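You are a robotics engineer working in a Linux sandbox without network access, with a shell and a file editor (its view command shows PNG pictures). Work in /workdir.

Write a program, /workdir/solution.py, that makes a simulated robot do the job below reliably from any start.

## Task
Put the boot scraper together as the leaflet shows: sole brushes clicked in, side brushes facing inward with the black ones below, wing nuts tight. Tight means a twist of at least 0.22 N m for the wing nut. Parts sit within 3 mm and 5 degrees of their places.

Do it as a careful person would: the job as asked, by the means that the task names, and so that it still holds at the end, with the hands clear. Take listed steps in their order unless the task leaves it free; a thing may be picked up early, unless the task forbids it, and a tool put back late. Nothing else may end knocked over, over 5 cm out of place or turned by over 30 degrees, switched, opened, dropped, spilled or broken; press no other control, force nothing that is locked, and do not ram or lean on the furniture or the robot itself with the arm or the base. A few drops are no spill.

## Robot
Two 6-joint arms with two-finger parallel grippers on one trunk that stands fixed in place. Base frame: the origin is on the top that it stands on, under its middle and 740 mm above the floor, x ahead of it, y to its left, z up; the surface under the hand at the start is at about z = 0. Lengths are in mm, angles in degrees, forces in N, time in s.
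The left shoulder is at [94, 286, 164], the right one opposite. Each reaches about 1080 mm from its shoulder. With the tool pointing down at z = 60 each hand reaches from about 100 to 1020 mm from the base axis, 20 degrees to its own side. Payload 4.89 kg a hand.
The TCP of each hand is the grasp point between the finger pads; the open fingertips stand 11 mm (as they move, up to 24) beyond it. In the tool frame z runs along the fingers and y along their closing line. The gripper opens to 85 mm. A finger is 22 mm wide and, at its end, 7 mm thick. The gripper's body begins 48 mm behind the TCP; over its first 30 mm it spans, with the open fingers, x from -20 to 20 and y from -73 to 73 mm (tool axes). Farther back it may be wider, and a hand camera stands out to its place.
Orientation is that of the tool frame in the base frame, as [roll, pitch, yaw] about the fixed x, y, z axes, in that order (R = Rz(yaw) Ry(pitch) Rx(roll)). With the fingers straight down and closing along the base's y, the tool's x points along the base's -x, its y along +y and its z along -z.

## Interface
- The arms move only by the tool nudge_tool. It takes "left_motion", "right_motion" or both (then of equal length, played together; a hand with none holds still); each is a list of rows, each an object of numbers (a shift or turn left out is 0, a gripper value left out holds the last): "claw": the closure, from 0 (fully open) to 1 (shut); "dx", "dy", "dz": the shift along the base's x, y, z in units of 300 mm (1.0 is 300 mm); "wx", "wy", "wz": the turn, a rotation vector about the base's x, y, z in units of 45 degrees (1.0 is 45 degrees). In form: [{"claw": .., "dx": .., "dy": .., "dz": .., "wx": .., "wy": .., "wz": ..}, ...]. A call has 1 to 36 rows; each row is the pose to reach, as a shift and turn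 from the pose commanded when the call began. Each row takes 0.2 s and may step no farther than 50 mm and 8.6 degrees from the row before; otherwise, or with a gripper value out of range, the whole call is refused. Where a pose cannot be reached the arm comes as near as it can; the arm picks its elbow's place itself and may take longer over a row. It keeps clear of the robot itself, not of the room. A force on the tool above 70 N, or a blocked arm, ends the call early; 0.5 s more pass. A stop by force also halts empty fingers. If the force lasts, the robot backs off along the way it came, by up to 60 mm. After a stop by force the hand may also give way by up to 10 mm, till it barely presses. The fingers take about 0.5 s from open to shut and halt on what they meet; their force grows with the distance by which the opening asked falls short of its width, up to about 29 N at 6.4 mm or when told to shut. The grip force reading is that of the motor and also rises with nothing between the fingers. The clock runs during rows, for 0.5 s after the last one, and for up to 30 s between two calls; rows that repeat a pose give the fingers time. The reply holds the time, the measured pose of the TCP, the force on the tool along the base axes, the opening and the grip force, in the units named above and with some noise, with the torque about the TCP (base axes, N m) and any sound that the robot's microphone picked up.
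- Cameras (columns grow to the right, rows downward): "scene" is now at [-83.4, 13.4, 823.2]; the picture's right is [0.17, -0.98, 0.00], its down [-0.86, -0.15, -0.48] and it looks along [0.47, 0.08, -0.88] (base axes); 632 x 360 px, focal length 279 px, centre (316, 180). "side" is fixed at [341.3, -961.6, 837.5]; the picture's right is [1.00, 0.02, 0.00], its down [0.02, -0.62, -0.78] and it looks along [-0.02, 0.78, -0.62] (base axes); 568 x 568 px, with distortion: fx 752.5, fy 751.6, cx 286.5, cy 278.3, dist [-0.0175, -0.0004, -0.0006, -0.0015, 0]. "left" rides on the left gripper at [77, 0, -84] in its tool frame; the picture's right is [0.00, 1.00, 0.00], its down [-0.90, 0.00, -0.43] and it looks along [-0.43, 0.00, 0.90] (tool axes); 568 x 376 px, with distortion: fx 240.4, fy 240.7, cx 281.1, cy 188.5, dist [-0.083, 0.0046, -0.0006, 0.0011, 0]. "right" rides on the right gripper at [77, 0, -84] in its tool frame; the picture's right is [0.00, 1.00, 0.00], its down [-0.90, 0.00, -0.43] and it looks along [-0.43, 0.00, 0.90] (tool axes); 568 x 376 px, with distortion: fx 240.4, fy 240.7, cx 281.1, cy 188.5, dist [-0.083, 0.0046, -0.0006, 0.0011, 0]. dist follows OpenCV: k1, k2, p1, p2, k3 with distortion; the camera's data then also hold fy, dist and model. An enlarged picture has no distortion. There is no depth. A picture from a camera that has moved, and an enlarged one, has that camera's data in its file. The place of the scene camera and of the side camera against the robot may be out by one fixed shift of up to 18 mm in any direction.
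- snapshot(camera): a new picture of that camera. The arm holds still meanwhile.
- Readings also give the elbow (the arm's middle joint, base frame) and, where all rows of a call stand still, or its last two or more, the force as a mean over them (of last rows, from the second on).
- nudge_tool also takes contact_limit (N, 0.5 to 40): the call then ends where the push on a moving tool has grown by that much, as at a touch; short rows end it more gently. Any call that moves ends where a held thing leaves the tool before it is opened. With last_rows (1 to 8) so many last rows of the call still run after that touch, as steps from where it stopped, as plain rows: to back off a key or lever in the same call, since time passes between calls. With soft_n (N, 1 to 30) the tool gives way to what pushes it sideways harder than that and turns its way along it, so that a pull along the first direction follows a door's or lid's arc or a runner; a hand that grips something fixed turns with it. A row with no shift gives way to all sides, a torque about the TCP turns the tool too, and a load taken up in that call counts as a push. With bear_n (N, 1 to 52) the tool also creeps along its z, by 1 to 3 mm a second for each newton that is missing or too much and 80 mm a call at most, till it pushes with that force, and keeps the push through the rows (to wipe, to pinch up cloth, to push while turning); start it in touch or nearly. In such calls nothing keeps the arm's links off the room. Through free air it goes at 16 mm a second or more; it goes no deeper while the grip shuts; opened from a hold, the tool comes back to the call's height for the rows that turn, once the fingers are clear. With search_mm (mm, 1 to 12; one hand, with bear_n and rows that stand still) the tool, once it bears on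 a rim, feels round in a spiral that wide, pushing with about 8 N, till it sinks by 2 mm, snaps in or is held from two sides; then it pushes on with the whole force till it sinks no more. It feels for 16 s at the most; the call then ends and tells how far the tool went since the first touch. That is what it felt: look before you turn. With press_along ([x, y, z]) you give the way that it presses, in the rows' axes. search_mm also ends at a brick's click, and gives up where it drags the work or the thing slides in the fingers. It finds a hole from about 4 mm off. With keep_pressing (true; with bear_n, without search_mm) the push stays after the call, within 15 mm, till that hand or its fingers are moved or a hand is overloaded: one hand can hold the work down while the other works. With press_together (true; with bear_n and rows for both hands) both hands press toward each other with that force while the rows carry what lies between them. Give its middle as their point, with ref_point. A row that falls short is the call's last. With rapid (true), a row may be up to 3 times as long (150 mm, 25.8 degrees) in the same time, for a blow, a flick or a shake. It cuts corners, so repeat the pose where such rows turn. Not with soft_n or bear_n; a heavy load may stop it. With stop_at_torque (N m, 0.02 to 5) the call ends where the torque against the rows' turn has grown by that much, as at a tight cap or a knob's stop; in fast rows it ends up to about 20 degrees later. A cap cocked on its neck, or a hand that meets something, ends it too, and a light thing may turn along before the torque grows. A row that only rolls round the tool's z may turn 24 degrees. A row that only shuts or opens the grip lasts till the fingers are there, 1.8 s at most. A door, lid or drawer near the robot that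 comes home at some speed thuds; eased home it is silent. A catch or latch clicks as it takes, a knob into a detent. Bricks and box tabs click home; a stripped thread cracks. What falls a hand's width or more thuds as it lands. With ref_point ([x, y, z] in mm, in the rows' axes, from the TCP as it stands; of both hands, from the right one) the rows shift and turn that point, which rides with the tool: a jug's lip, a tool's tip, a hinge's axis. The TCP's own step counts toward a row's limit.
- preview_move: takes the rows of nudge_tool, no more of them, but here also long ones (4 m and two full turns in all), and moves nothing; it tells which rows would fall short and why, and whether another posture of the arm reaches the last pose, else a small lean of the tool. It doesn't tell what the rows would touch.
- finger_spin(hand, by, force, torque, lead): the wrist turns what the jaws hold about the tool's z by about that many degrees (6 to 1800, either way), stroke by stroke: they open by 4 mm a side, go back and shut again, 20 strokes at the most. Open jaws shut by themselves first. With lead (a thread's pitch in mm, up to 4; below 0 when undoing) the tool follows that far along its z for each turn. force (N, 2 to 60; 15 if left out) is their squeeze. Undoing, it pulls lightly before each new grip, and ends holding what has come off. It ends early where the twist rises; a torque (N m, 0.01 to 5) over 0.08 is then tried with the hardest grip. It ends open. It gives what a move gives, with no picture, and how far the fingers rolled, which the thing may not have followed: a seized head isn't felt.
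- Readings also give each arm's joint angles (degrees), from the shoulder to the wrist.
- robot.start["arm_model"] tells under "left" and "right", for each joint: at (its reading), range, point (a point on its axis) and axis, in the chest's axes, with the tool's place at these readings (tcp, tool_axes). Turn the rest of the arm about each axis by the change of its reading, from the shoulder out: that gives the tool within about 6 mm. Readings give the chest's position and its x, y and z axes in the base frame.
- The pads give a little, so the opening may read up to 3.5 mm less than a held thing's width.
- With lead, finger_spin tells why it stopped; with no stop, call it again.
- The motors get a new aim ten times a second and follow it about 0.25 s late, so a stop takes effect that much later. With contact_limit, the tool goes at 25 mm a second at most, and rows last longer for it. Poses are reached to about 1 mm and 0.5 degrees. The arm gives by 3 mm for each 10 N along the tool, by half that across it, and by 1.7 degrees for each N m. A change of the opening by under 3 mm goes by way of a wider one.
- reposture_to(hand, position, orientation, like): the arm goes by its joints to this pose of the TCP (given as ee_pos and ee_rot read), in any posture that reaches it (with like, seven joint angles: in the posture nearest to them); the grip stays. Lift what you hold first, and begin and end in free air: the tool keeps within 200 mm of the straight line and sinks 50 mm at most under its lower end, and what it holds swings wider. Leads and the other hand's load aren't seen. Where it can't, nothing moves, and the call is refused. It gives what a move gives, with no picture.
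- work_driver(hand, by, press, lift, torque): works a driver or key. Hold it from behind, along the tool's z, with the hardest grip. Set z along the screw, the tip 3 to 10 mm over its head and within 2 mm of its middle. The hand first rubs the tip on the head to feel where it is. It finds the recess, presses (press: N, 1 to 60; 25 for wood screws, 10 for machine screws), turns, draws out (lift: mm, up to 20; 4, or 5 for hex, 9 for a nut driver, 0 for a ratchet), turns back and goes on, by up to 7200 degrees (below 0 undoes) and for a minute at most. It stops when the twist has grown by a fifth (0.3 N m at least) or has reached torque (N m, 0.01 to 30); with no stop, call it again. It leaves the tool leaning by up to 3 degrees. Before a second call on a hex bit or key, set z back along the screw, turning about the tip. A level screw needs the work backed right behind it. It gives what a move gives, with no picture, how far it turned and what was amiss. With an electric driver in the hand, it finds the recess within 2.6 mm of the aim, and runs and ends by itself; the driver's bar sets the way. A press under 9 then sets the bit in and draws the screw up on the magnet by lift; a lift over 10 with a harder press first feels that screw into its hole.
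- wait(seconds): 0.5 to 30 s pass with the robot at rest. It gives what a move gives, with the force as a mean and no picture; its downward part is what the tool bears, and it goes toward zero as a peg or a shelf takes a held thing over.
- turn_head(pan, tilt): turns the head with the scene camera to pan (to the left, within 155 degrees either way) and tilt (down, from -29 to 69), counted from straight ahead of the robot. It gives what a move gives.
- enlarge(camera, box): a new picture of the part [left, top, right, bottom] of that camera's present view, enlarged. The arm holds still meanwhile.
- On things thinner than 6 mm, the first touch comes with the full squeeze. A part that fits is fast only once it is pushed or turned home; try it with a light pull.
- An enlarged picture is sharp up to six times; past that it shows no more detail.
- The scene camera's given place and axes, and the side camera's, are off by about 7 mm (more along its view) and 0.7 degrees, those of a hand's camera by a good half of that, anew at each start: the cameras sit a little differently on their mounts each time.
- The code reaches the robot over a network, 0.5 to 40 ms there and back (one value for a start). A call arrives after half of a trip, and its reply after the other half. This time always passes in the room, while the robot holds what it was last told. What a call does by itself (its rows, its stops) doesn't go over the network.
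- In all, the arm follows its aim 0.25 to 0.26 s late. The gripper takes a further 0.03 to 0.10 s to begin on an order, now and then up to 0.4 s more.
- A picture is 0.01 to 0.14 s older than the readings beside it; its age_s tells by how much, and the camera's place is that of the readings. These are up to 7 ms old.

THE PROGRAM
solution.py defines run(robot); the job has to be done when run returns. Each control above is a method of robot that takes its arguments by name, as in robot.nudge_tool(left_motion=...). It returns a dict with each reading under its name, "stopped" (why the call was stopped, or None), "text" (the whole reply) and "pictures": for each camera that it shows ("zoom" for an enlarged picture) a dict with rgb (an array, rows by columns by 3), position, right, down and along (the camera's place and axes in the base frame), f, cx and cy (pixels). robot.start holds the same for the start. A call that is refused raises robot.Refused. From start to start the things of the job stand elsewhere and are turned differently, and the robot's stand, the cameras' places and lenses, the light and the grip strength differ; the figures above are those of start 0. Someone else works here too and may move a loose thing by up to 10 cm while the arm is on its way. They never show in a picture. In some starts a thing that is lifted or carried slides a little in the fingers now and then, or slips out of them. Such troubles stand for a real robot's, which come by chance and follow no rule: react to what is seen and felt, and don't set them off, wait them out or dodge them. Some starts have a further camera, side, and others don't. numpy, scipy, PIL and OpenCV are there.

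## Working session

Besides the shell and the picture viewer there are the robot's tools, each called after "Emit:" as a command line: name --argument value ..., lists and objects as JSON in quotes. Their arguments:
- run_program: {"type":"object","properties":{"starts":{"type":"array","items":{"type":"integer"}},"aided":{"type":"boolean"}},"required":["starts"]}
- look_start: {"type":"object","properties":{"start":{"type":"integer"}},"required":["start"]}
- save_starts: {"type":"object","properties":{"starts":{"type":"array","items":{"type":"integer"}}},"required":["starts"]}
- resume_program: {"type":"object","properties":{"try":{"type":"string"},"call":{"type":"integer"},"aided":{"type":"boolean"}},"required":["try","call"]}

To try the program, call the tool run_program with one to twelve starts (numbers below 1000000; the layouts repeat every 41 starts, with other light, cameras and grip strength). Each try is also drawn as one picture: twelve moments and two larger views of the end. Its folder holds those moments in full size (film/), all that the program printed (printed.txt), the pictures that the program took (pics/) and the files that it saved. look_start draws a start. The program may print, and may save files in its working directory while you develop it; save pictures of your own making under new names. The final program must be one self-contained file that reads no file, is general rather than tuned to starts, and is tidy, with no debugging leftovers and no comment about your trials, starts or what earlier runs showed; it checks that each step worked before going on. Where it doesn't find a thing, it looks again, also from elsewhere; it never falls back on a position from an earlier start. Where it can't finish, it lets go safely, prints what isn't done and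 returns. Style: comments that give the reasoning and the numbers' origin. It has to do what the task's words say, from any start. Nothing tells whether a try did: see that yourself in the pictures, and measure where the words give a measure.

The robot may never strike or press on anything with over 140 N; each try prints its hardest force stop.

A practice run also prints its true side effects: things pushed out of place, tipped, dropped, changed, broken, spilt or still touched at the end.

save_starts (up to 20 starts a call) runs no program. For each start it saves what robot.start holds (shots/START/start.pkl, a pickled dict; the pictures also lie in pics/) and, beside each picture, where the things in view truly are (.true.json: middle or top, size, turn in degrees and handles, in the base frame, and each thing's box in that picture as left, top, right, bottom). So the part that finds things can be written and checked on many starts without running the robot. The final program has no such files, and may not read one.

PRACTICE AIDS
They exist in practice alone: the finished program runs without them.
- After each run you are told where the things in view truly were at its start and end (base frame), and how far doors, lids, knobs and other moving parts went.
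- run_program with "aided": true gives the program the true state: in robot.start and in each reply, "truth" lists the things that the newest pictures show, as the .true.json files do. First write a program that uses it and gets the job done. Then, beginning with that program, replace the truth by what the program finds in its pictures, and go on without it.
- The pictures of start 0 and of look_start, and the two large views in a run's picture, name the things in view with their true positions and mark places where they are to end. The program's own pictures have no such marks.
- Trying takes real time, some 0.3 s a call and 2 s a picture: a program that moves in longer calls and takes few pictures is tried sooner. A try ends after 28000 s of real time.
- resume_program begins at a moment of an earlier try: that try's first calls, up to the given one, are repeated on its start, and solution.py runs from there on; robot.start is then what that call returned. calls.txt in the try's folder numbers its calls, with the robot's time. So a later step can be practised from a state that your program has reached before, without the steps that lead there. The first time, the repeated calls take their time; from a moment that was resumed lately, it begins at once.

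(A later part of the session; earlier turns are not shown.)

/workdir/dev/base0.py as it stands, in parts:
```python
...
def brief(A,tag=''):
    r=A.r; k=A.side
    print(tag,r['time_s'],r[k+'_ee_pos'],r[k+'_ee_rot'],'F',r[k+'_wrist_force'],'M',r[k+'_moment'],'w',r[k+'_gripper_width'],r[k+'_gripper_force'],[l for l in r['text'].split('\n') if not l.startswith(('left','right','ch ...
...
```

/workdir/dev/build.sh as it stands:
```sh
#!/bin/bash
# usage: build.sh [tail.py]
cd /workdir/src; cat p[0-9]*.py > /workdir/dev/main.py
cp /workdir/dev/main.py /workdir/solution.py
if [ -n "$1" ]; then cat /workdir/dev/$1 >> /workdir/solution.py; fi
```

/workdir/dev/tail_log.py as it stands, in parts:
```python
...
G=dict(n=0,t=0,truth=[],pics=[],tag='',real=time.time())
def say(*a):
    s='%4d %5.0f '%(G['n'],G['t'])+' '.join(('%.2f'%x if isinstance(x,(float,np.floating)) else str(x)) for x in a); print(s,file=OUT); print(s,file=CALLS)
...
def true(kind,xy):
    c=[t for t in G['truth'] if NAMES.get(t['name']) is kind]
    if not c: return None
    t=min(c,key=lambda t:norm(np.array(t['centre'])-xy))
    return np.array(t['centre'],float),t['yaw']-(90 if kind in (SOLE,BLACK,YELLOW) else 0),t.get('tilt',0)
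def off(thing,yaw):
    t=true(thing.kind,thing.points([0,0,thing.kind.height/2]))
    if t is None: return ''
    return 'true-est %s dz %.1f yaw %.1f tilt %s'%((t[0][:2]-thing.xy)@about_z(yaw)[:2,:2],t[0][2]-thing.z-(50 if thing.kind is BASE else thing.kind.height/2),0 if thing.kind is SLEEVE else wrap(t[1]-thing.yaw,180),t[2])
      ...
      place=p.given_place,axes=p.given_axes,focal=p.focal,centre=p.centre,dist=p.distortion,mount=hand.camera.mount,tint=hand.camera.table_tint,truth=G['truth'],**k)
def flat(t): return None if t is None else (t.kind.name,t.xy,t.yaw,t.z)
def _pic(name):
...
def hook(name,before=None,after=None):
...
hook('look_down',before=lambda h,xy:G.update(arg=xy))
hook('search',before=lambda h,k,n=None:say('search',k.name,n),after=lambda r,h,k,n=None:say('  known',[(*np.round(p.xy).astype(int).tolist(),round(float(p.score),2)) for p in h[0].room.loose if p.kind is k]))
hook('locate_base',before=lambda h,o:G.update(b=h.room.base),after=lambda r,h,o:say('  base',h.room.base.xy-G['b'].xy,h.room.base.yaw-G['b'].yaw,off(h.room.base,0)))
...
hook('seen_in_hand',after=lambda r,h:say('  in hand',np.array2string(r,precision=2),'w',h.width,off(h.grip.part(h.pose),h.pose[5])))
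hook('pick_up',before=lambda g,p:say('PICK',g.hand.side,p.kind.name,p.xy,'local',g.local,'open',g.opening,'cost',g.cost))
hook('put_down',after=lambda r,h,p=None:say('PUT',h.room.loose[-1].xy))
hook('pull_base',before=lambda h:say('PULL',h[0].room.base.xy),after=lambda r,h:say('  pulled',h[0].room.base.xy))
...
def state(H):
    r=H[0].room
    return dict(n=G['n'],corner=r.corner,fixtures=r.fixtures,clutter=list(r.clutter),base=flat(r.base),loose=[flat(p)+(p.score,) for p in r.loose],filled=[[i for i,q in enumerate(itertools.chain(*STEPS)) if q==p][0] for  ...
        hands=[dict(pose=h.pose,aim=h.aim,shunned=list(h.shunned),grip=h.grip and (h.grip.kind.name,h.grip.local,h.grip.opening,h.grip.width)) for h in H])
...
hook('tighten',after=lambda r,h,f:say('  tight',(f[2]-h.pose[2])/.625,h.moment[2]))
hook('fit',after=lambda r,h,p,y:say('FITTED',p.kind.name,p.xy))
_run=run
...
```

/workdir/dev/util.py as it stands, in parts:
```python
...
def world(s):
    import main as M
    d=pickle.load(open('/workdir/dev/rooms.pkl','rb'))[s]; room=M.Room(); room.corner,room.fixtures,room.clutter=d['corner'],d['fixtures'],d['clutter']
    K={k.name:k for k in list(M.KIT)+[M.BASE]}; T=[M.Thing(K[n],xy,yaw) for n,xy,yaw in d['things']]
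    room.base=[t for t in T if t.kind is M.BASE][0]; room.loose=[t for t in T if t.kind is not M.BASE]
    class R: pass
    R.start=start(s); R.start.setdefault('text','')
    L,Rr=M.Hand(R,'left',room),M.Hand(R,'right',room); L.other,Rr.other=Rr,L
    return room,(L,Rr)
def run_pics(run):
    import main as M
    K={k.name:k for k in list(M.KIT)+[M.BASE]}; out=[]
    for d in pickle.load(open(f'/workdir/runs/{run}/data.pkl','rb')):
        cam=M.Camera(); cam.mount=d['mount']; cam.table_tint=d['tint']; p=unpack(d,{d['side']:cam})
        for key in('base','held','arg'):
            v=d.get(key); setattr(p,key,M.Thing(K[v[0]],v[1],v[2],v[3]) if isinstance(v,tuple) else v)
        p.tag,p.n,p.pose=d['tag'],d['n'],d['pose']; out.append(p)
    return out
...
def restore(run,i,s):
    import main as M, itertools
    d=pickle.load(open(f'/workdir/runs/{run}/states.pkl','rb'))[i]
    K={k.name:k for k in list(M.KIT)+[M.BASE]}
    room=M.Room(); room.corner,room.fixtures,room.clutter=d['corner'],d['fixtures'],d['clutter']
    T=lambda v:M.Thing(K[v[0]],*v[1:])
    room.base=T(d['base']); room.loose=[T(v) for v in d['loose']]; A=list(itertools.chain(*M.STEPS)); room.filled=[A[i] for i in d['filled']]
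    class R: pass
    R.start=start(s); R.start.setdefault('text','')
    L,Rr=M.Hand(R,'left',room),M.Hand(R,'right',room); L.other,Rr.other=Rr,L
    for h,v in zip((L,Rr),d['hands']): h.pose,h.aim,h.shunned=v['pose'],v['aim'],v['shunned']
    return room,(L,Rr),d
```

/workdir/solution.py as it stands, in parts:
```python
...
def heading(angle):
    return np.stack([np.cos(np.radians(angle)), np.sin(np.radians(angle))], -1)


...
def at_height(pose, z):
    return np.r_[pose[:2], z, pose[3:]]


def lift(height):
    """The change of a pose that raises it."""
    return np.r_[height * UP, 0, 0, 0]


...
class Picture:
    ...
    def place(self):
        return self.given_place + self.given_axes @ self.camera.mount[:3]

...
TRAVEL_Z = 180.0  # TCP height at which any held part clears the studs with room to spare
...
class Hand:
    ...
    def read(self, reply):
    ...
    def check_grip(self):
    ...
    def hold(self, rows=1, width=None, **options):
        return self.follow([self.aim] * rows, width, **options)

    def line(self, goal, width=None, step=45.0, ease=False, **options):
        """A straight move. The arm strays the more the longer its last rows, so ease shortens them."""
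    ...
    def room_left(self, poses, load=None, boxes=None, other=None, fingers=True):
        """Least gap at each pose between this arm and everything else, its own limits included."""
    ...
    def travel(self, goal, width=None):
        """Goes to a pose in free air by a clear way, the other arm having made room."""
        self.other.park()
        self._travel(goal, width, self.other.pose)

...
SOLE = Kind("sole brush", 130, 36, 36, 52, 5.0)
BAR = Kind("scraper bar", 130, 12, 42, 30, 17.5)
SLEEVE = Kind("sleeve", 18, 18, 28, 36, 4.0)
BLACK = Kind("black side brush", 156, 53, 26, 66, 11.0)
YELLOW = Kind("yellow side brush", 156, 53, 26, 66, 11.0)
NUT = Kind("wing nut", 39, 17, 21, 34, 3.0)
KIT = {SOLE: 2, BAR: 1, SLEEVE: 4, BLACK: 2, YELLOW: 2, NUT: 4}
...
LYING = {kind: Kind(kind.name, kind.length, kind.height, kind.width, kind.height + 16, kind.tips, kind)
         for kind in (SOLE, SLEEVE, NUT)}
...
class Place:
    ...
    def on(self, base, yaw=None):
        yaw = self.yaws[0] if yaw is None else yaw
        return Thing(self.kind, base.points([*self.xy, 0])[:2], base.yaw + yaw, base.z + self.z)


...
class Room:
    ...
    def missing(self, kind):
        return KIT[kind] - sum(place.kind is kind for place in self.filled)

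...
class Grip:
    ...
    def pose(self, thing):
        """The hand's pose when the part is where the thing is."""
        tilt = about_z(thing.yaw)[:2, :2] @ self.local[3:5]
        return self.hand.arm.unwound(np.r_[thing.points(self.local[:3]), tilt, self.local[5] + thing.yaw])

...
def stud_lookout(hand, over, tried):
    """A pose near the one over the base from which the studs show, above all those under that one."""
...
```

```bash
cd /workdir/dev; python - <<'E'
s=open('tail_log.py').read()
s=s.replace("NAMES.get(t['name']) is kind]","NAMES.get(t['name']) is kind.standing]")
s=s.replace("t['yaw']-(90 if kind in (SOLE,BLACK,YELLOW) else 0)","t['yaw']-(90 if kind.standing in (SOLE,BLACK,YELLOW) else 0)")
s=s.replace("def flat(t): return None if t is None else (t.kind.name,t.xy,t.yaw,t.z)",
"def nm(k): return ('L.' if k.tipped_from else '')+k.name\ndef flat(t): return None if t is None else (nm(t.kind),t.xy,t.yaw,t.z)\ndef brief(p): return '%s%s (%.0f %.0f z%.0f y%.0f) %.2f'%('*'*p.astray,nm(p.kind)[:8],*p.xy,p.z,p.yaw,p.score)")
s=s.replace("""say('  known',[(*np.round(p.xy).astype(int).tolist(),round(float(p.score),2)) for p in h[0].room.loose if p.kind is k])""",
"""say('  known',[brief(p) for p in h[0].room.loose if p.kind.standing is k])""")
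s=s.replace("say('PICK',g.hand.side,p.kind.name,p.xy,","say('PICK',g.hand.side,brief(p),")
s=s.replace("say('PUT',h.room.loose[-1].xy)","say('PUT',brief(h.room.loose[-1]))")
s=s.replace("flat(p)+(p.score,) for p in r.loose]","flat(p)+(p.score,p.astray) for p in r.loose],foreign=r.foreign")
s=s.replace("hook('fit',","""hook('look_closely',before=lambda h,p:(G.update(arg=flat(p)),say('CLOSE',brief(p))),after=lambda r,h,p:say('  is',brief(r),off(r,r.yaw)))
hook('press_home',after=lambda r,h,p:r and say('PRESSED',brief(p)))
hook('fit',""")
open('tail_log.py','w').write(s)
s=open('util.py').read()
s=s.replace("K={k.name:k for k in list(M.KIT)+[M.BASE]}; out=[]","K=kinds(); out=[]").replace("    K={k.name:k for k in list(M.KIT)+[M.BASE]}\n","    K=kinds()\n")
s=s.replace("room.filled=[A[i] for i in d['filled']]","room.filled=[A[i] for i in d['filled']]; room.foreign=d.get('foreign',room.foreign)")
s+="""
def kinds():
    import main as M
    K={k.name:k for k in list(M.KIT)+[M.BASE]}; K.update({'L.'+k.name:k for k in M.LYING.values()}); return K
"""
open('util.py','w').write(s)
E
cat > drop_hooks.py <<'E'

LIMIT=30; MAXT=3600
DONE=set()
def mode_of(hand):
    if 'rng' not in G:
        G['rng']=np.random.default_rng(int(abs(hand.first_pose[:3]).sum()*10+abs(hand.other.first_pose[:3]).sum()*10))
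        G['modes']={k:G['rng'].choice(list(m)) for k,m in {SOLE:'AABBC',BAR:'NNNBC',SLEEVE:'AAABBC',BLACK:'NNBC',YELLOW:'NNBC',NUT:'AAABBC'}.items()}
        G['when']={k:int(G['rng'].integers(1,KIT[k]+1)) for k in KIT}
        say('MODES',{k.name[:6]:str(m)+str(G['when'][k]) for k,m in G['modes'].items()})
    k=hand.grip.kind
    return None if k in DONE or k not in KIT or hand.room.missing(k)!=G['when'][k] else G['modes'][k]
def let_fall(hand,why):
    grip=hand.grip; DONE.add(grip.kind); hand.grip=None
    say('DROP',why,grip.kind.name,hand.pose)
    hand.hold(3,hand.width+8); hand.hold(3,0); hand.grip=grip
    hand.check_grip()
_line_up=line_up
def line_up(hand,place,yaw):
    mode=mode_of(hand); k=place.kind
    if mode=='A':
        for t in (50,-50,40,-40):
            p=hand.aim+np.r_[0,0,0,t*heading(hand.aim[5]),0]
            if hand.room_left(np.linspace(hand.aim,p,8)).min()>10: break
        else: p=hand.aim
        back=hand.aim; hand.line(p); 
        try: let_fall(hand,'A')
        finally: hand.line(back)
    if mode=='B':
        over=at_height(hand.grip.pose(place.on(hand.room.base,yaw)),TRAVEL_Z)
        hand.travel(stud_lookout(hand,over,[])); let_fall(hand,'B')
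    home=_line_up(hand,place,yaw)
    if mode=='C':
        hand.line(hand.aim+lift(8),step=3); let_fall(hand,'C')
    return home
E
cat tail_log.py drop_hooks.py > tail_rescue.py; ./build.sh tail_rescue.py; python -c "import ast;ast.parse(open('/workdir/solution.py').read())"
```

```text
(no output)
```

Emit:
run_program --starts '[0,1,2,4,6,8,9,10,11,13]' --aided true

```text
start 0: the program ran to its end; ended at 1951 s after 1155 calls; force stops 0; side effects: none; picture: runs/022_start0/film.png
truly, at the start (base frame, mm): scraper base middle [263.0, 124.0, 50.0], turned -90.0 degrees; scraper bar middle [418.0, 242.0, 21.0], turned -94.0 degrees; stiff side brush middle [271.0, 364.0, 13.0], turned -34.0 degrees; soft side brush middle [521.0, 453.0, 13.0], turned 170.0 degrees; stiff side brush middle [297.0, -140.0, 13.0], turned 91.0 degrees; soft side brush middle [255.0, -59.0, 13.0], turned -86.0 degrees; spacer sleeve middle [456.0, 175.0, 14.0], turned 67.0 degrees; spacer sleeve middle [394.0, 345.0, 14.0], turned 56.0 degrees; spacer sleeve middle [420.0, -71.0, 14.0], turned 32.0 degrees; spacer sleeve middle [368.0, -279.0, 14.0], turned -115.0 degrees; sole brush middle [307.0, 525.0, 18.0], turned -136.0 degrees; sole brush middle [236.0, -225.0, 18.0], turned -79.0 degrees; wing nut middle [425.0, 405.0, 10.0], turned 134.0 degrees; wing nut middle [441.0, 511.0, 10.0], turned 24.0 degrees; wing nut middle [442.0, 101.0, 10.0], turned 128.0 degrees; wing nut middle [547.0, -215.0, 10.0], turned 149.0 degrees
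truly, at the end (base frame, mm): scraper base middle [263.0, 124.0, 50.0], turned -90.0 degrees; scraper bar middle [181.0, 124.0, 34.0], turned 90.0 degrees; stiff side brush middle [276.0, 206.0, 54.0], turned -90.0 degrees; soft side brush middle [277.0, 42.0, 80.0], turned 89.0 degrees; stiff side brush middle [277.0, 43.0, 54.0], turned 89.0 degrees; soft side brush middle [278.0, 207.0, 80.0], turned -90.0 degrees; spacer sleeve middle [227.0, 30.0, 27.0], turned 67.0 degrees; spacer sleeve middle [327.0, 30.0, 27.0], turned 66.0 degrees; spacer sleeve middle [326.0, 219.0, 27.0], turned 25.0 degrees; spacer sleeve middle [227.0, 219.0, 27.0], turned -126.0 degrees; sole brush middle [283.0, 155.0, 32.0], turned 90.0 degrees; sole brush middle [283.0, 93.0, 31.0], turned -90.0 degrees; wing nut middle [227.0, 29.0, 103.0], turned 153.0 degrees; wing nut middle [189.0, 267.0, 8.0], turned -176.0 degrees; wing nut middle [327.0, 220.0, 103.0], turned -66.0 degrees; wing nut middle [327.0, 30.0, 103.0], turned 85.0 degrees
the sole brush has slipped out of the fingers; trying again
the fingers did not close on the sole brush; trying again
the fingers did not close on the sole brush; trying again
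the hand met something; trying again
the scraper bar has slipped out of the fingers; trying again
the fingers did not close on the scraper bar; trying again
the scraper bar has turned in the fingers; trying again
the scraper bar has slipped out of the fingers; trying again
the sleeve has slipped out of the fingers; trying again
the black side brush has slid in the fingers; trying again
the wing nut has slipped out of the fingers; trying again
the wing nut has slipped out of the fingers; trying again
a move was refused: row 1 steps farther than a row can; nothing moved; trying again
the wing nut has slipped out of the fingers; trying again
no wing nut can be got at; trying again
no wing nut can be got at; trying again
no wing nut can be got at; trying again
no wing nut can be got at; trying again
no wing nut can be got at; trying again
no wing nut can be got at; trying again
no wing nut can be got at; trying again
no wing nut can be got at; trying again
no wing nut can be got at; trying again
no wing nut can be got at; trying again
no wing nut can be got at; trying again
no wing nut can be got at; trying again
no wing nut can be got at; trying again
no wing nut can be got at; trying again
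no wing nut can be got at; trying again
no wing nut can be got at; trying again
no wing nut can be got at; trying again

start 1: the program ran to its end; ended at 784 s after 477 calls; force stops 0; side effects: none; picture: runs/022_start1/film.png
truly, at the start (base frame, mm): scraper base middle [279.0, 276.0, 50.0], turned -95.0 degrees; scraper bar middle [475.0, 301.0, 21.0], turned -64.0 degrees; stiff side brush middle [328.0, 457.0, 13.0], turned -85.0 degrees; soft side brush middle [327.0, 545.0, 13.0], turned -83.0 degrees; stiff side brush middle [265.0, 24.0, 13.0], turned 89.0 degrees; soft side brush middle [316.0, 104.0, 13.0], turned 90.0 degrees; spacer sleeve middle [497.0, 422.0, 14.0], turned -148.0 degrees; spacer sleeve middle [346.0, 667.0, 14.0], turned 152.0 degrees; spacer sleeve middle [517.0, -100.0, 14.0], turned -175.0 degrees; spacer sleeve middle [460.0, 70.0, 14.0], turned -38.0 degrees; sole brush middle [302.0, -57.0, 18.0], turned -86.0 degrees; wing nut middle [474.0, 471.0, 10.0], turned -33.0 degrees; wing nut middle [498.0, 552.0, 10.0], turned 26.0 degrees; wing nut middle [405.0, 6.0, 10.0], turned -101.0 degrees; wing nut middle [419.0, -54.0, 10.0], turned 145.0 degrees; leaflet middle [629.0, 280.0, 133.0], turned -90.0 degrees
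truly, at the end (base frame, mm): scraper base middle [298.0, 237.0, 50.0], turned -95.0 degrees; scraper bar middle [217.0, 244.0, 34.0], turned -95.0 degrees; stiff side brush middle [328.0, 457.0, 13.0], turned -85.0 degrees; soft side brush middle [327.0, 545.0, 13.0], turned -83.0 degrees; stiff side brush middle [265.0, 24.0, 13.0], turned 89.0 degrees; soft side brush middle [120.0, 131.0, 13.0], turned 180.0 degrees; spacer sleeve middle [354.0, 138.0, 27.0], turned -147.0 degrees; spacer sleeve middle [469.0, 234.0, 14.0], turned 120.0 degrees; spacer sleeve middle [255.0, 145.0, 27.0], turned -176.0 degrees; spacer sleeve middle [370.0, 327.0, 27.0], turned -49.0 degrees; sole brush middle [316.0, 205.0, 31.0], turned 85.0 degrees; sole brush middle [321.0, 267.0, 31.0], turned -95.0 degrees; wing nut middle [474.0, 471.0, 10.0], turned -33.0 degrees; wing nut middle [498.0, 552.0, 10.0], turned 26.0 degrees; wing nut middle [405.0, 6.0, 10.0], turned -101.0 degrees; wing nut middle [419.0, -54.0, 10.0], turned 145.0 degrees
the hand met something; trying again
the sole brush did not go home; trying again
the sleeve has slipped out of the fingers; trying again
the sleeve is not where it was; trying again
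no sleeve can be got at; trying again
no sleeve can be got at; trying again
no sleeve can be got at; trying again
no sleeve can be got at; trying again
no sleeve can be got at; trying again
no sleeve can be got at; trying again
no sleeve can be got at; trying again
no sleeve can be got at; trying again
no sleeve can be got at; trying again
no sleeve can be got at; trying again
no sleeve can be got at; trying again
no sleeve can be got at; trying again
no sleeve can be got at; trying again
no sleeve can be got at; trying again
no sleeve can be got at; trying again
no sleeve can be got at; trying again
Stopped: too many tries for the sleeve. Not fitted: sleeve, black side brush, black side brush, yellow side brush, yellow side brush, wing nut, wing nut, wing nut, wing nut.

start 2: the program ran to its end; ended at 1968 s after 1153 calls; force stops 0; side effects: none; picture: runs/022_start2/film.png
truly, at the start (base frame, mm): scraper base middle [316.0, 83.0, 50.0], turned -89.0 degrees; scraper bar middle [484.0, 16.0, 21.0], turned -93.0 degrees; stiff side brush middle [362.0, 257.0, 13.0], turned -84.0 degrees; soft side brush middle [419.0, 384.0, 13.0], turned 83.0 degrees; stiff side brush middle [336.0, -169.0, 13.0], turned 90.0 degrees; soft side brush middle [325.0, -98.0, 13.0], turned 90.0 degrees; spacer sleeve middle [615.0, 374.0, 14.0], turned 40.0 degrees; spacer sleeve middle [611.0, 451.0, 14.0], turned 27.0 degrees; spacer sleeve middle [581.0, -172.0, 14.0], turned 74.0 degrees; spacer sleeve middle [462.0, -98.0, 14.0], turned -1.0 degrees; sole brush middle [248.0, 438.0, 18.0], turned -41.0 degrees; sole brush middle [364.0, -263.0, 18.0], turned -79.0 degrees; wing nut middle [467.0, 156.0, 10.0], turned 128.0 degrees; wing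 nut middle [341.0, 487.0, 10.0], turned -101.0 degrees; wing nut middle [547.0, -285.0, 10.0], turned -6.0 degrees; wing nut middle [500.0, -237.0, 10.0], turned -44.0 degrees
truly, at the end (base frame, mm): scraper base middle [316.0, 83.0, 50.0], turned -90.0 degrees; scraper bar middle [235.0, 82.0, 34.0], turned -89.0 degrees; stiff side brush middle [331.0, 1.0, 54.0], turned 90.0 degrees; soft side brush middle [329.0, 165.0, 80.0], turned -89.0 degrees; stiff side brush middle [329.0, 165.0, 54.0], turned -89.0 degrees; soft side brush middle [331.0, 1.0, 80.0], turned 91.0 degrees; spacer sleeve middle [280.0, -12.0, 27.0], turned 82.0 degrees; spacer sleeve middle [381.0, -11.0, 27.0], turned 25.0 degrees; spacer sleeve middle [380.0, 178.0, 27.0], turned 65.0 degrees; spacer sleeve middle [279.0, 178.0, 27.0], turned 8.0 degrees; sole brush middle [336.0, 52.0, 31.0], turned -90.0 degrees; sole brush middle [336.0, 114.0, 31.0], turned 90.0 degrees; wing nut middle [379.0, 178.0, 103.0], turned -84.0 degrees; wing nut middle [279.0, 178.0, 103.0], turned 9.0 degrees; wing nut middle [281.0, -12.0, 103.0], turned 166.0 degrees; wing nut middle [381.0, -12.0, 103.0], turned 155.0 degrees
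the sole brush has slipped out of the fingers; trying again
the fingers did not close on the sole brush; trying again
the sole brush has slipped out of the fingers; trying again
the scraper bar has slipped out of the fingers; trying again
the sleeve has slipped out of the fingers; trying again
the black side brush did not go home; trying again
the yellow side brush has slipped out of the fingers; trying again
the wing nut has slipped out of the fingers; trying again
the wing nut has turned in the fingers; trying again
The boot scraper is put together.

start 4: the program ran to its end; ended at 1367 s after 730 calls; force stops 0; side effects: bs base is still touched; picture: runs/022_start4/film.png
truly, at the start (base frame, mm): scraper base middle [325.0, 280.0, 50.0], turned -90.0 degrees; scraper bar middle [468.0, 175.0, 21.0], turned 102.0 degrees; stiff side brush middle [296.0, 494.0, 13.0], turned 87.0 degrees; soft side brush middle [340.0, 577.0, 13.0], turned -94.0 degrees; stiff side brush middle [100.0, 138.0, 13.0], turned -72.0 degrees; soft side brush middle [325.0, 79.0, 13.0], turned 105.0 degrees; spacer sleeve middle [612.0, 530.0, 14.0], turned -18.0 degrees; spacer sleeve middle [202.0, 569.0, 14.0], turned -156.0 degrees; spacer sleeve middle [397.0, 3.0, 14.0], turned 125.0 degrees; spacer sleeve middle [451.0, 36.0, 14.0], turned -72.0 degrees; sole brush middle [412.0, 683.0, 18.0], turned 78.0 degrees; sole brush middle [366.0, -64.0, 18.0], turned -96.0 degrees; wing nut middle [459.0, 435.0, 10.0], turned -72.0 degrees; wing nut middle [466.0, 557.0, 10.0], turned -37.0 degrees; wing nut middle [560.0, 27.0, 10.0], turned 52.0 degrees; wing nut middle [617.0, -30.0, 10.0], turned -87.0 degrees
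truly, at the end (base frame, mm): scraper base middle [329.0, 276.0, 50.0], turned -89.0 degrees; scraper bar middle [248.0, 275.0, 34.0], turned 92.0 degrees; stiff side brush middle [296.0, 494.0, 13.0], turned 87.0 degrees; soft side brush middle [340.0, 577.0, 13.0], turned -94.0 degrees; stiff side brush middle [100.0, 138.0, 13.0], turned -72.0 degrees; soft side brush middle [325.0, 80.0, 13.0], turned 106.0 degrees; spacer sleeve middle [612.0, 530.0, 14.0], turned -18.0 degrees; spacer sleeve middle [202.0, 569.0, 14.0], turned -156.0 degrees; spacer sleeve middle [431.0, 59.0, 8.0], turned -4.0 degrees; spacer sleeve middle [390.0, 372.0, 27.0], turned -61.0 degrees; sole brush middle [349.0, 246.0, 31.0], turned -89.0 degrees; sole brush middle [348.0, 308.0, 31.0], turned 91.0 degrees; wing nut middle [459.0, 435.0, 10.0], turned -72.0 degrees; wing nut middle [466.0, 557.0, 10.0], turned -37.0 degrees; wing nut middle [560.0, 27.0, 10.0], turned 52.0 degrees; wing nut middle [617.0, -30.0, 10.0], turned -87.0 degrees
the sole brush has slipped out of the fingers; trying again
the sleeve is not where it was; trying again
the fingers did not close on the sleeve; trying again
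the sleeve is not where it seemed to be; trying again
the fingers did not close on the sleeve; trying again
the fingers did not close on the sleeve; trying again
the sleeve is not where it seemed to be; trying again
the fingers did not close on the sleeve; trying again
the fingers did not close on the sleeve; trying again
the fingers did not close on the sleeve; trying again
the fingers did not close on the sleeve; trying again
the fingers did not close on the sleeve; trying again
the fingers did not close on the sleeve; trying again
the fingers did not close on the sleeve; trying again
the fingers did not close on the sleeve; trying again
the fingers did not close on the sleeve; trying again
the sleeve is not where it seemed to be; trying again
the fingers did not close on the sleeve; trying again
the fingers did not close on the sleeve; trying again
the fingers did not close on the sleeve; trying again
the fingers did not close on the sleeve; trying again
the fingers did not close on the sleeve; trying again
the fingers did not close on the sleeve; trying again
the fingers did not close on the sleeve; trying again
the fingers did not close on the sleeve; trying again
the fingers did not close on the sleeve; trying again
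the fingers did not close on the sleeve; trying again
the fingers did not close on the sleeve; trying again
the fingers did not close on the sleeve; trying again
the fingers did not close on the sleeve; trying again
the fingers did not close on the sleeve; trying again

start 6: the program ran to its end; ended at 1483 s after 890 calls; force stops 0; side effects: bs leaflet is still touched; picture: runs/022_start6/film.png
truly, at the start (base frame, mm): scraper base middle [297.0, 68.0, 50.0], turned -90.0 degrees; scraper bar middle [461.0, 168.0, 21.0], turned 78.0 degrees; stiff side brush middle [289.0, 262.0, 13.0], turned -98.0 degrees; soft side brush middle [240.0, 358.0, 13.0], turned -89.0 degrees; stiff side brush middle [289.0, -190.0, 13.0], turned -87.0 degrees; soft side brush middle [300.0, -112.0, 13.0], turned 89.0 degrees; spacer sleeve middle [401.0, 304.0, 14.0], turned -144.0 degrees; spacer sleeve middle [232.0, 421.0, 14.0], turned -100.0 degrees; spacer sleeve middle [489.0, -96.0, 14.0], turned -63.0 degrees; spacer sleeve middle [347.0, -281.0, 14.0], turned -54.0 degrees; sole brush middle [390.0, 433.0, 18.0], turned -81.0 degrees; sole brush middle [238.0, -279.0, 18.0], turned -98.0 degrees; wing nut middle [418.0, 362.0, 10.0], turned -65.0 degrees; wing nut middle [556.0, 364.0, 10.0], turned -12.0 degrees; wing nut middle [412.0, -229.0, 10.0], turned -44.0 degrees; wing nut middle [444.0, -167.0, 10.0], turned 175.0 degrees
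truly, at the end (base frame, mm): scraper base middle [296.0, 68.0, 50.0], turned -90.0 degrees; scraper bar middle [215.0, 68.0, 34.0], turned 90.0 degrees; stiff side brush middle [311.0, 149.0, 54.0], turned -90.0 degrees; soft side brush middle [311.0, 150.0, 80.0], turned -90.0 degrees; stiff side brush middle [310.0, -14.0, 54.0], turned 91.0 degrees; soft side brush middle [311.0, -14.0, 80.0], turned 90.0 degrees; spacer sleeve middle [361.0, -27.0, 27.0], turned 118.0 degrees; spacer sleeve middle [260.0, 163.0, 27.0], turned -105.0 degrees; spacer sleeve middle [261.0, -27.0, 27.0], turned -68.0 degrees; spacer sleeve middle [360.0, 162.0, 27.0], turned -53.0 degrees; sole brush middle [316.0, 99.0, 31.0], turned 90.0 degrees; sole brush middle [317.0, 37.0, 31.0], turned 90.0 degrees; wing nut middle [361.0, -27.0, 103.0], turned 73.0 degrees; wing nut middle [548.0, 305.0, 8.0], turned -11.0 degrees; wing nut middle [360.0, 163.0, 103.0], turned 166.0 degrees; wing nut middle [261.0, -27.0, 103.0], turned -30.0 degrees
the sole brush has slipped out of the fingers; trying again
the sole brush has slipped out of the fingers; trying again
the sleeve has slipped out of the fingers; trying again
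the yellow side brush has slipped out of the fingers; trying again
the wing nut has slipped out of the fingers; trying again
no wing nut can be got at; trying again
no wing nut can be got at; trying again
no wing nut can be got at; trying again
no wing nut can be got at; trying again
no wing nut can be got at; trying again
no wing nut can be got at; trying again
no wing nut can be got at; trying again
no wing nut can be got at; trying again
no wing nut can be got at; trying again
no wing nut can be got at; trying again
no wing nut can be got at; trying again
no wing nut can be got at; trying again
no wing nut can be got at; trying again
no wing nut can be got at; trying again
no wing nut can be got at; trying again
no wing nut can be got at; trying again
no wing nut can be got at; trying again
no wing nut can be got at; trying again
no wing nut can be got at; trying again
no wing nut can be got at; trying again
no wing nut can be got at; trying again
no wing nut can be got at; trying again
no wing nut can be got at; trying again
no wing nut can be got at; trying again
no wing nut can be got at; trying again
no wing nut can be got at; trying again

start 8: the program ran to its end; ended at 459 s after 277 calls; force stops 0; side effects: none; picture: runs/022_start8/film.png
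truly, at the start (base frame, mm): scraper base middle [304.0, 86.0, 50.0], turned 7.0 degrees; scraper bar middle [476.0, 65.0, 21.0], turned -79.0 degrees; stiff side brush middle [265.0, 250.0, 13.0], turned -83.0 degrees; soft side brush middle [294.0, 359.0, 13.0], turned -67.0 degrees; stiff side brush middle [353.0, -172.0, 13.0], turned 88.0 degrees; soft side brush middle [295.0, -88.0, 13.0], turned 98.0 degrees; spacer sleeve middle [487.0, 162.0, 14.0], turned 73.0 degrees; spacer sleeve middle [451.0, 423.0, 14.0], turned 174.0 degrees; spacer sleeve middle [479.0, -68.0, 14.0], turned -152.0 degrees; spacer sleeve middle [586.0, -233.0, 14.0], turned -38.0 degrees; sole brush middle [407.0, 505.0, 18.0], turned 80.0 degrees; sole brush middle [220.0, -283.0, 18.0], turned -79.0 degrees; wing nut middle [538.0, 457.0, 10.0], turned 5.0 degrees; wing nut middle [499.0, 356.0, 10.0], turned -133.0 degrees; wing nut middle [348.0, -269.0, 10.0], turned -127.0 degrees; wing nut middle [629.0, -212.0, 10.0], turned -97.0 degrees
truly, at the end (base frame, mm): scraper base middle [304.0, 86.0, 50.0], turned 7.0 degrees; scraper bar middle [476.0, 65.0, 21.0], turned -79.0 degrees; stiff side brush middle [265.0, 250.0, 13.0], turned -83.0 degrees; soft side brush middle [294.0, 359.0, 13.0], turned -67.0 degrees; stiff side brush middle [353.0, -172.0, 13.0], turned 88.0 degrees; soft side brush middle [295.0, -88.0, 13.0], turned 98.0 degrees; spacer sleeve middle [487.0, 162.0, 14.0], turned 73.0 degrees; spacer sleeve middle [120.0, 56.0, 14.0], turned -52.0 degrees; spacer sleeve middle [479.0, -68.0, 14.0], turned -152.0 degrees; spacer sleeve middle [586.0, -233.0, 14.0], turned -38.0 degrees; sole brush middle [411.0, 517.0, 18.0], turned 76.0 degrees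; sole brush middle [271.0, 102.0, 31.0], turned 7.0 degrees; wing nut middle [420.0, 257.0, 10.0], turned -44.0 degrees; wing nut middle [499.0, 356.0, 10.0], turned -133.0 degrees; wing nut middle [348.0, -269.0, 10.0], turned -127.0 degrees; wing nut middle [629.0, -212.0, 10.0], turned -97.0 degrees
the fingers did not close on the sole brush; trying again
the fingers did not close on the sole brush; trying again
no sole brush can be got at; trying again
the fingers did not close on the sole brush; trying again
no sole brush can be got at; trying again
no sole brush can be got at; trying again
no sole brush can be got at; trying again
no sole brush can be got at; trying again
no sole brush can be got at; trying again
no sole brush can be got at; trying again
no sole brush can be got at; trying again
no sole brush can be got at; trying again
no sole brush can be got at; trying again
Stopped: too many tries for the sole brush. Not fitted: sole brush, scraper bar, sleeve, sleeve, sleeve, sleeve, black side brush, black side brush, yellow side brush, yellow side brush, wing nut, wing nut, wing nut, wing nut.

start 9: the program ran to its end; ended at 1191 s after 672 calls; force stops 0; side effects: none; picture: runs/022_start9/film.png
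truly, at the start (base frame, mm): scraper base middle [260.0, 125.0, 50.0], turned -89.0 degrees; scraper bar middle [388.0, 175.0, 21.0], turned -92.0 degrees; stiff side brush middle [269.0, 333.0, 13.0], turned -86.0 degrees; soft side brush middle [280.0, 457.0, 13.0], turned -119.0 degrees; stiff side brush middle [286.0, -128.0, 13.0], turned 92.0 degrees; soft side brush middle [242.0, -49.0, 13.0], turned 96.0 degrees; spacer sleeve middle [448.0, 154.0, 14.0], turned -115.0 degrees; spacer sleeve middle [443.0, 98.0, 14.0], turned -65.0 degrees; spacer sleeve middle [562.0, -198.0, 14.0], turned -161.0 degrees; spacer sleeve middle [543.0, -152.0, 14.0], turned -104.0 degrees; sole brush middle [549.0, 467.0, 18.0], turned -63.0 degrees; sole brush middle [298.0, -235.0, 18.0], turned -90.0 degrees; wing nut middle [396.0, 492.0, 10.0], turned 130.0 degrees; wing nut middle [393.0, 312.0, 10.0], turned 72.0 degrees; wing nut middle [441.0, 46.0, 10.0], turned -80.0 degrees; wing nut middle [361.0, -63.0, 10.0], turned -127.0 degrees
truly, at the end (base frame, mm): scraper base middle [260.0, 125.0, 50.0], turned -89.0 degrees; scraper bar middle [178.0, 124.0, 34.0], turned -89.0 degrees; stiff side brush middle [272.0, 206.0, 54.0], turned -89.0 degrees; soft side brush middle [272.0, 206.0, 80.0], turned -89.0 degrees; stiff side brush middle [275.0, 44.0, 54.0], turned 91.0 degrees; soft side brush middle [251.0, -17.0, 20.0], turned 92.0 degrees; spacer sleeve middle [225.0, 29.0, 27.0], turned -114.0 degrees; spacer sleeve middle [222.0, 219.0, 27.0], turned -66.0 degrees; spacer sleeve middle [322.0, 220.0, 27.0], turned -167.0 degrees; spacer sleeve middle [325.0, 30.0, 27.0], turned -95.0 degrees; sole brush middle [279.0, 156.0, 31.0], turned -89.0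 degrees; sole brush middle [280.0, 94.0, 31.0], turned -89.0 degrees; wing nut middle [396.0, 492.0, 10.0], turned 130.0 degrees; wing nut middle [393.0, 312.0, 10.0], turned 72.0 degrees; wing nut middle [441.0, 46.0, 10.0], turned -80.0 degrees; wing nut middle [295.0, 308.0, 10.0], turned -135.0 degrees
the sole brush has slipped out of the fingers; trying again
the sole brush did not go home; trying again
the sole brush did not go home; trying again
the sole brush did not go home; trying again
the scraper bar has slipped out of the fingers; trying again
the sleeve has slipped out of the fingers; trying again
the sleeve has slipped out of the fingers; trying again
the yellow side brush has slipped out of the fingers; trying again
no yellow side brush can be got at; trying again
no yellow side brush can be got at; trying again
no yellow side brush can be got at; trying again
no yellow side brush can be got at; trying again
no yellow side brush can be got at; trying again
no yellow side brush can be got at; trying again
no yellow side brush can be got at; trying again
no yellow side brush can be got at; trying again
no yellow side brush can be got at; trying again
no yellow side brush can be got at; trying again
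no yellow side brush can be got at; trying again
no yellow side brush can be got at; trying again
Stopped: too many tries for the yellow side brush. Not fitted: yellow side brush, wing nut, wing nut, wing nut, wing nut.

start 10: the program ran to its end; ended at 1831 s after 1183 calls; force stops 0; side effects: none; picture: runs/022_start10/film.png
truly, at the start (base frame, mm): scraper base middle [317.0, 87.0, 50.0], turned -89.0 degrees; scraper bar middle [453.0, 111.0, 21.0], turned -90.0 degrees; stiff side brush middle [310.0, 262.0, 13.0], turned -87.0 degrees; soft side brush middle [242.0, 371.0, 13.0], turned -76.0 degrees; stiff side brush middle [308.0, -171.0, 13.0], turned 90.0 degrees; soft side brush middle [312.0, -91.0, 13.0], turned 90.0 degrees; spacer sleeve middle [455.0, 268.0, 14.0], turned 124.0 degrees; spacer sleeve middle [626.0, 339.0, 14.0], turned -7.0 degrees; spacer sleeve middle [433.0, -224.0, 14.0], turned -126.0 degrees; spacer sleeve middle [445.0, -103.0, 14.0], turned -142.0 degrees; sole brush middle [320.0, 465.0, 18.0], turned -91.0 degrees; sole brush middle [270.0, -249.0, 18.0], turned -106.0 degrees; wing nut middle [374.0, 351.0, 10.0], turned 24.0 degrees; wing nut middle [427.0, 335.0, 10.0], turned -104.0 degrees; wing nut middle [551.0, -255.0, 10.0], turned 169.0 degrees; wing nut middle [462.0, -52.0, 10.0], turned 59.0 degrees
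truly, at the end (base frame, mm): scraper base middle [317.0, 87.0, 50.0], turned -89.0 degrees; scraper bar middle [236.0, 86.0, 34.0], turned -90.0 degrees; stiff side brush middle [330.0, 169.0, 54.0], turned -90.0 degrees; soft side brush middle [330.0, 168.0, 80.0], turned -89.0 degrees; stiff side brush middle [332.0, 5.0, 54.0], turned 91.0 degrees; soft side brush middle [332.0, 4.0, 80.0], turned 91.0 degrees; spacer sleeve middle [280.0, 181.0, 27.0], turned 129.0 degrees; spacer sleeve middle [382.0, -8.0, 27.0], turned -6.0 degrees; spacer sleeve middle [282.0, -8.0, 27.0], turned -112.0 degrees; spacer sleeve middle [380.0, 182.0, 27.0], turned -145.0 degrees; sole brush middle [337.0, 118.0, 31.0], turned 91.0 degrees; sole brush middle [337.0, 55.0, 32.0], turned -90.0 degrees; wing nut middle [380.0, 182.0, 103.0], turned 149.0 degrees; wing nut middle [282.0, -9.0, 103.0], turned 88.0 degrees; wing nut middle [382.0, -8.0, 103.0], turned 63.0 degrees; wing nut middle [280.0, 181.0, 103.0], turned 164.0 degrees
the hand met something; trying again
the sole brush has slipped out of the fingers; trying again
the fingers did not close on the sole brush; trying again
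the fingers did not close on the sole brush; trying again
the hand met something; trying again
the hand met something; trying again
the scraper bar has slipped out of the fingers; trying again
the fingers did not close on the scraper bar; trying again
the sleeve has slipped out of the fingers; trying again
the studs are not where they were; trying again
the studs are not where they were; trying again
the studs are not where they were; trying again
the studs are not where they were; trying again
the studs are not where they were; trying again
the black side brush has slipped out of the fingers; trying again
the wing nut has turned in the fingers; trying again
The boot scraper is put together.

start 11: the program ran to its end; ended at 1952 s after 1134 calls; force stops 0; side effects: none; picture: runs/022_start11/film.png
truly, at the start (base frame, mm): scraper base middle [275.0, 130.0, 50.0], turned -90.0 degrees; scraper bar middle [438.0, 198.0, 21.0], turned -82.0 degrees; stiff side brush middle [222.0, 313.0, 13.0], turned -93.0 degrees; soft side brush middle [275.0, 391.0, 13.0], turned -90.0 degrees; stiff side brush middle [288.0, -141.0, 13.0], turned 90.0 degrees; soft side brush middle [274.0, -55.0, 13.0], turned -90.0 degrees; spacer sleeve middle [398.0, 478.0, 14.0], turned 140.0 degrees; spacer sleeve middle [571.0, 384.0, 14.0], turned 16.0 degrees; spacer sleeve middle [436.0, 91.0, 14.0], turned -104.0 degrees; spacer sleeve middle [429.0, -34.0, 14.0], turned 132.0 degrees; sole brush middle [265.0, 503.0, 18.0], turned -42.0 degrees; sole brush middle [239.0, -227.0, 18.0], turned -97.0 degrees; wing nut middle [414.0, 300.0, 10.0], turned -61.0 degrees; wing nut middle [507.0, 514.0, 10.0], turned 83.0 degrees; wing nut middle [447.0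, -110.0, 10.0], turned 72.0 degrees; wing nut middle [357.0, -278.0, 10.0], turned 78.0 degrees
truly, at the end (base frame, mm): scraper base middle [274.0, 133.0, 50.0], turned -89.0 degrees; scraper bar middle [193.0, 131.0, 34.0], turned -89.0 degrees; stiff side brush middle [287.0, 215.0, 54.0], turned -88.0 degrees; soft side brush middle [287.0, 215.0, 80.0], turned -89.0 degrees; stiff side brush middle [288.0, 51.0, 54.0], turned 91.0 degrees; soft side brush middle [290.0, 50.0, 80.0], turned 91.0 degrees; spacer sleeve middle [339.0, 40.0, 27.0], turned 145.0 degrees; spacer sleeve middle [237.0, 227.0, 27.0], turned -25.0 degrees; spacer sleeve middle [337.0, 229.0, 27.0], turned -109.0 degrees; spacer sleeve middle [240.0, 38.0, 27.0], turned 123.0 degrees; sole brush middle [293.0, 164.0, 34.0], turned -89.0 degrees; sole brush middle [295.0, 102.0, 31.0], turned 91.0 degrees; wing nut middle [336.0, 229.0, 103.0], turned 82.0 degrees; wing nut middle [340.0, 39.0, 103.0], turned -170.0 degrees; wing nut middle [240.0, 37.0, 103.0], turned -13.0 degrees; wing nut middle [304.0, -134.0, 7.0], turned 82.0 degrees
the sole brush has slipped out of the fingers; trying again
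the fingers did not close on the sleeve; trying again
the sleeve has slipped out of the fingers; trying again
the black side brush has slid in the fingers; trying again
the black side brush has slipped out of the fingers; trying again
the yellow side brush has slipped out of the fingers; trying again
the fingers did not close on the yellow side brush; trying again
the fingers did not close on the yellow side brush; trying again
the hand met something; trying again
the hand met something; trying again
the fingers did not close on the yellow side brush; trying again
the fingers did not close on the yellow side brush; trying again
the yellow side brush has slid in the fingers; trying again
the wing nut has slipped out of the fingers; trying again
the fingers did not close on the wing nut; trying again
the wing nut has slipped out of the fingers; trying again
no wing nut can be got at; trying again
no wing nut can be got at; trying again
no wing nut can be got at; trying again
no wing nut can be got at; trying again
no wing nut can be got at; trying again
no wing nut can be got at; trying again
no wing nut can be got at; trying again
no wing nut can be got at; trying again
no wing nut can be got at; trying again
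no wing nut can be got at; trying again
no wing nut can be got at; trying again
no wing nut can be got at; trying again
no wing nut can be got at; trying again
no wing nut can be got at; trying again
no wing nut can be got at; trying again

start 13: the program ran to its end; ended at 2385 s after 1400 calls; force stops 0; side effects: none; picture: runs/022_start13/film.png
truly, at the start (base frame, mm): scraper base middle [287.0, 76.0, 50.0], turned -94.0 degrees; scraper bar middle [470.0, 81.0, 21.0], turned -93.0 degrees; stiff side brush middle [276.0, 255.0, 13.0], turned -92.0 degrees; soft side brush middle [271.0, 345.0, 13.0], turned -94.0 degrees; stiff side brush middle [297.0, -177.0, 13.0], turned 92.0 degrees; soft side brush middle [288.0, -99.0, 13.0], turned 91.0 degrees; spacer sleeve middle [484.0, 458.0, 14.0], turned 64.0 degrees; spacer sleeve middle [526.0, 334.0, 14.0], turned 125.0 degrees; spacer sleeve middle [520.0, -226.0, 14.0], turned 60.0 degrees; spacer sleeve middle [439.0, -144.0, 14.0], turned 161.0 degrees; sole brush middle [325.0, 416.0, 18.0], turned -90.0 degrees; sole brush middle [254.0, -273.0, 18.0], turned -77.0 degrees; wing nut middle [649.0, 354.0, 10.0], turned 161.0 degrees; wing nut middle [377.0, 487.0, 10.0], turned 154.0 degrees; wing nut middle [394.0, -263.0, 10.0], turned -96.0 degrees; wing nut middle [448.0, -206.0, 10.0], turned 56.0 degrees
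truly, at the end (base frame, mm): scraper base middle [283.0, 77.0, 50.0], turned -95.0 degrees; scraper bar middle [202.0, 84.0, 34.0], turned -95.0 degrees; stiff side brush middle [276.0, 255.0, 13.0], turned -92.0 degrees; soft side brush middle [271.0, 345.0, 13.0], turned -94.0 degrees; stiff side brush middle [297.0, -177.0, 13.0], turned 92.0 degrees; soft side brush middle [288.0, -97.0, 13.0], turned 91.0 degrees; spacer sleeve middle [228.0, -90.0, 33.0], turned -23.0 degrees; spacer sleeve middle [238.0, -14.0, 27.0], turned 111.0 degrees; spacer sleeve middle [256.0, 175.0, 27.0], turned 54.0 degrees; spacer sleeve middle [355.0, 166.0, 27.0], turned 166.0 degrees; sole brush middle [300.0, 44.0, 31.0], turned -96.0 degrees; sole brush middle [306.0, 106.0, 31.0], turned -95.0 degrees; wing nut middle [377.0, 487.0, 10.0], turned 154.0 degrees; wing nut middle [394.0, -263.0, 10.0], turned -96.0 degrees; wing nut middle [448.0, -206.0, 10.0], turned 56.0 degrees; leaflet middle [634.0, -690.0, 133.0], turned -90.0 degrees
the sole brush has slipped out of the fingers; trying again
the scraper bar has slipped out of the fingers; trying again
the sleeve has slipped out of the fingers; trying again
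the sleeve is not where it seemed to be; trying again
the fingers did not close on the sleeve; trying again
the sleeve is not where it seemed to be; trying again
the sleeve is not where it seemed to be; trying again
the sleeve is not where it seemed to be; trying again
the sleeve is not where it seemed to be; trying again
the sleeve is not where it seemed to be; trying again
the fingers did not close on the sleeve; trying again
the fingers did not close on the sleeve; trying again
the sleeve is not where it seemed to be; trying again
the sleeve is not where it seemed to be; trying again
the fingers did not close on the sleeve; trying again
the sleeve is not where it seemed to be; trying again
the sleeve is not where it seemed to be; trying again
the sleeve is not where it seemed to be; trying again
the fingers did not close on the sleeve; trying again
the sleeve is not where it seemed to be; trying again
the fingers did not close on the sleeve; trying again
the fingers did not close on the sleeve; trying again
the fingers did not close on the sleeve; trying again
the fingers did not close on the sleeve; trying again
the sleeve is not where it seemed to be; trying again
the sleeve is not where it seemed to be; trying again
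the fingers did not close on the sleeve; trying again
the sleeve is not where it seemed to be; trying again
the sleeve is not where it was; trying again
the sleeve is not where it was; trying again
the sleeve is not where it was; trying again
```

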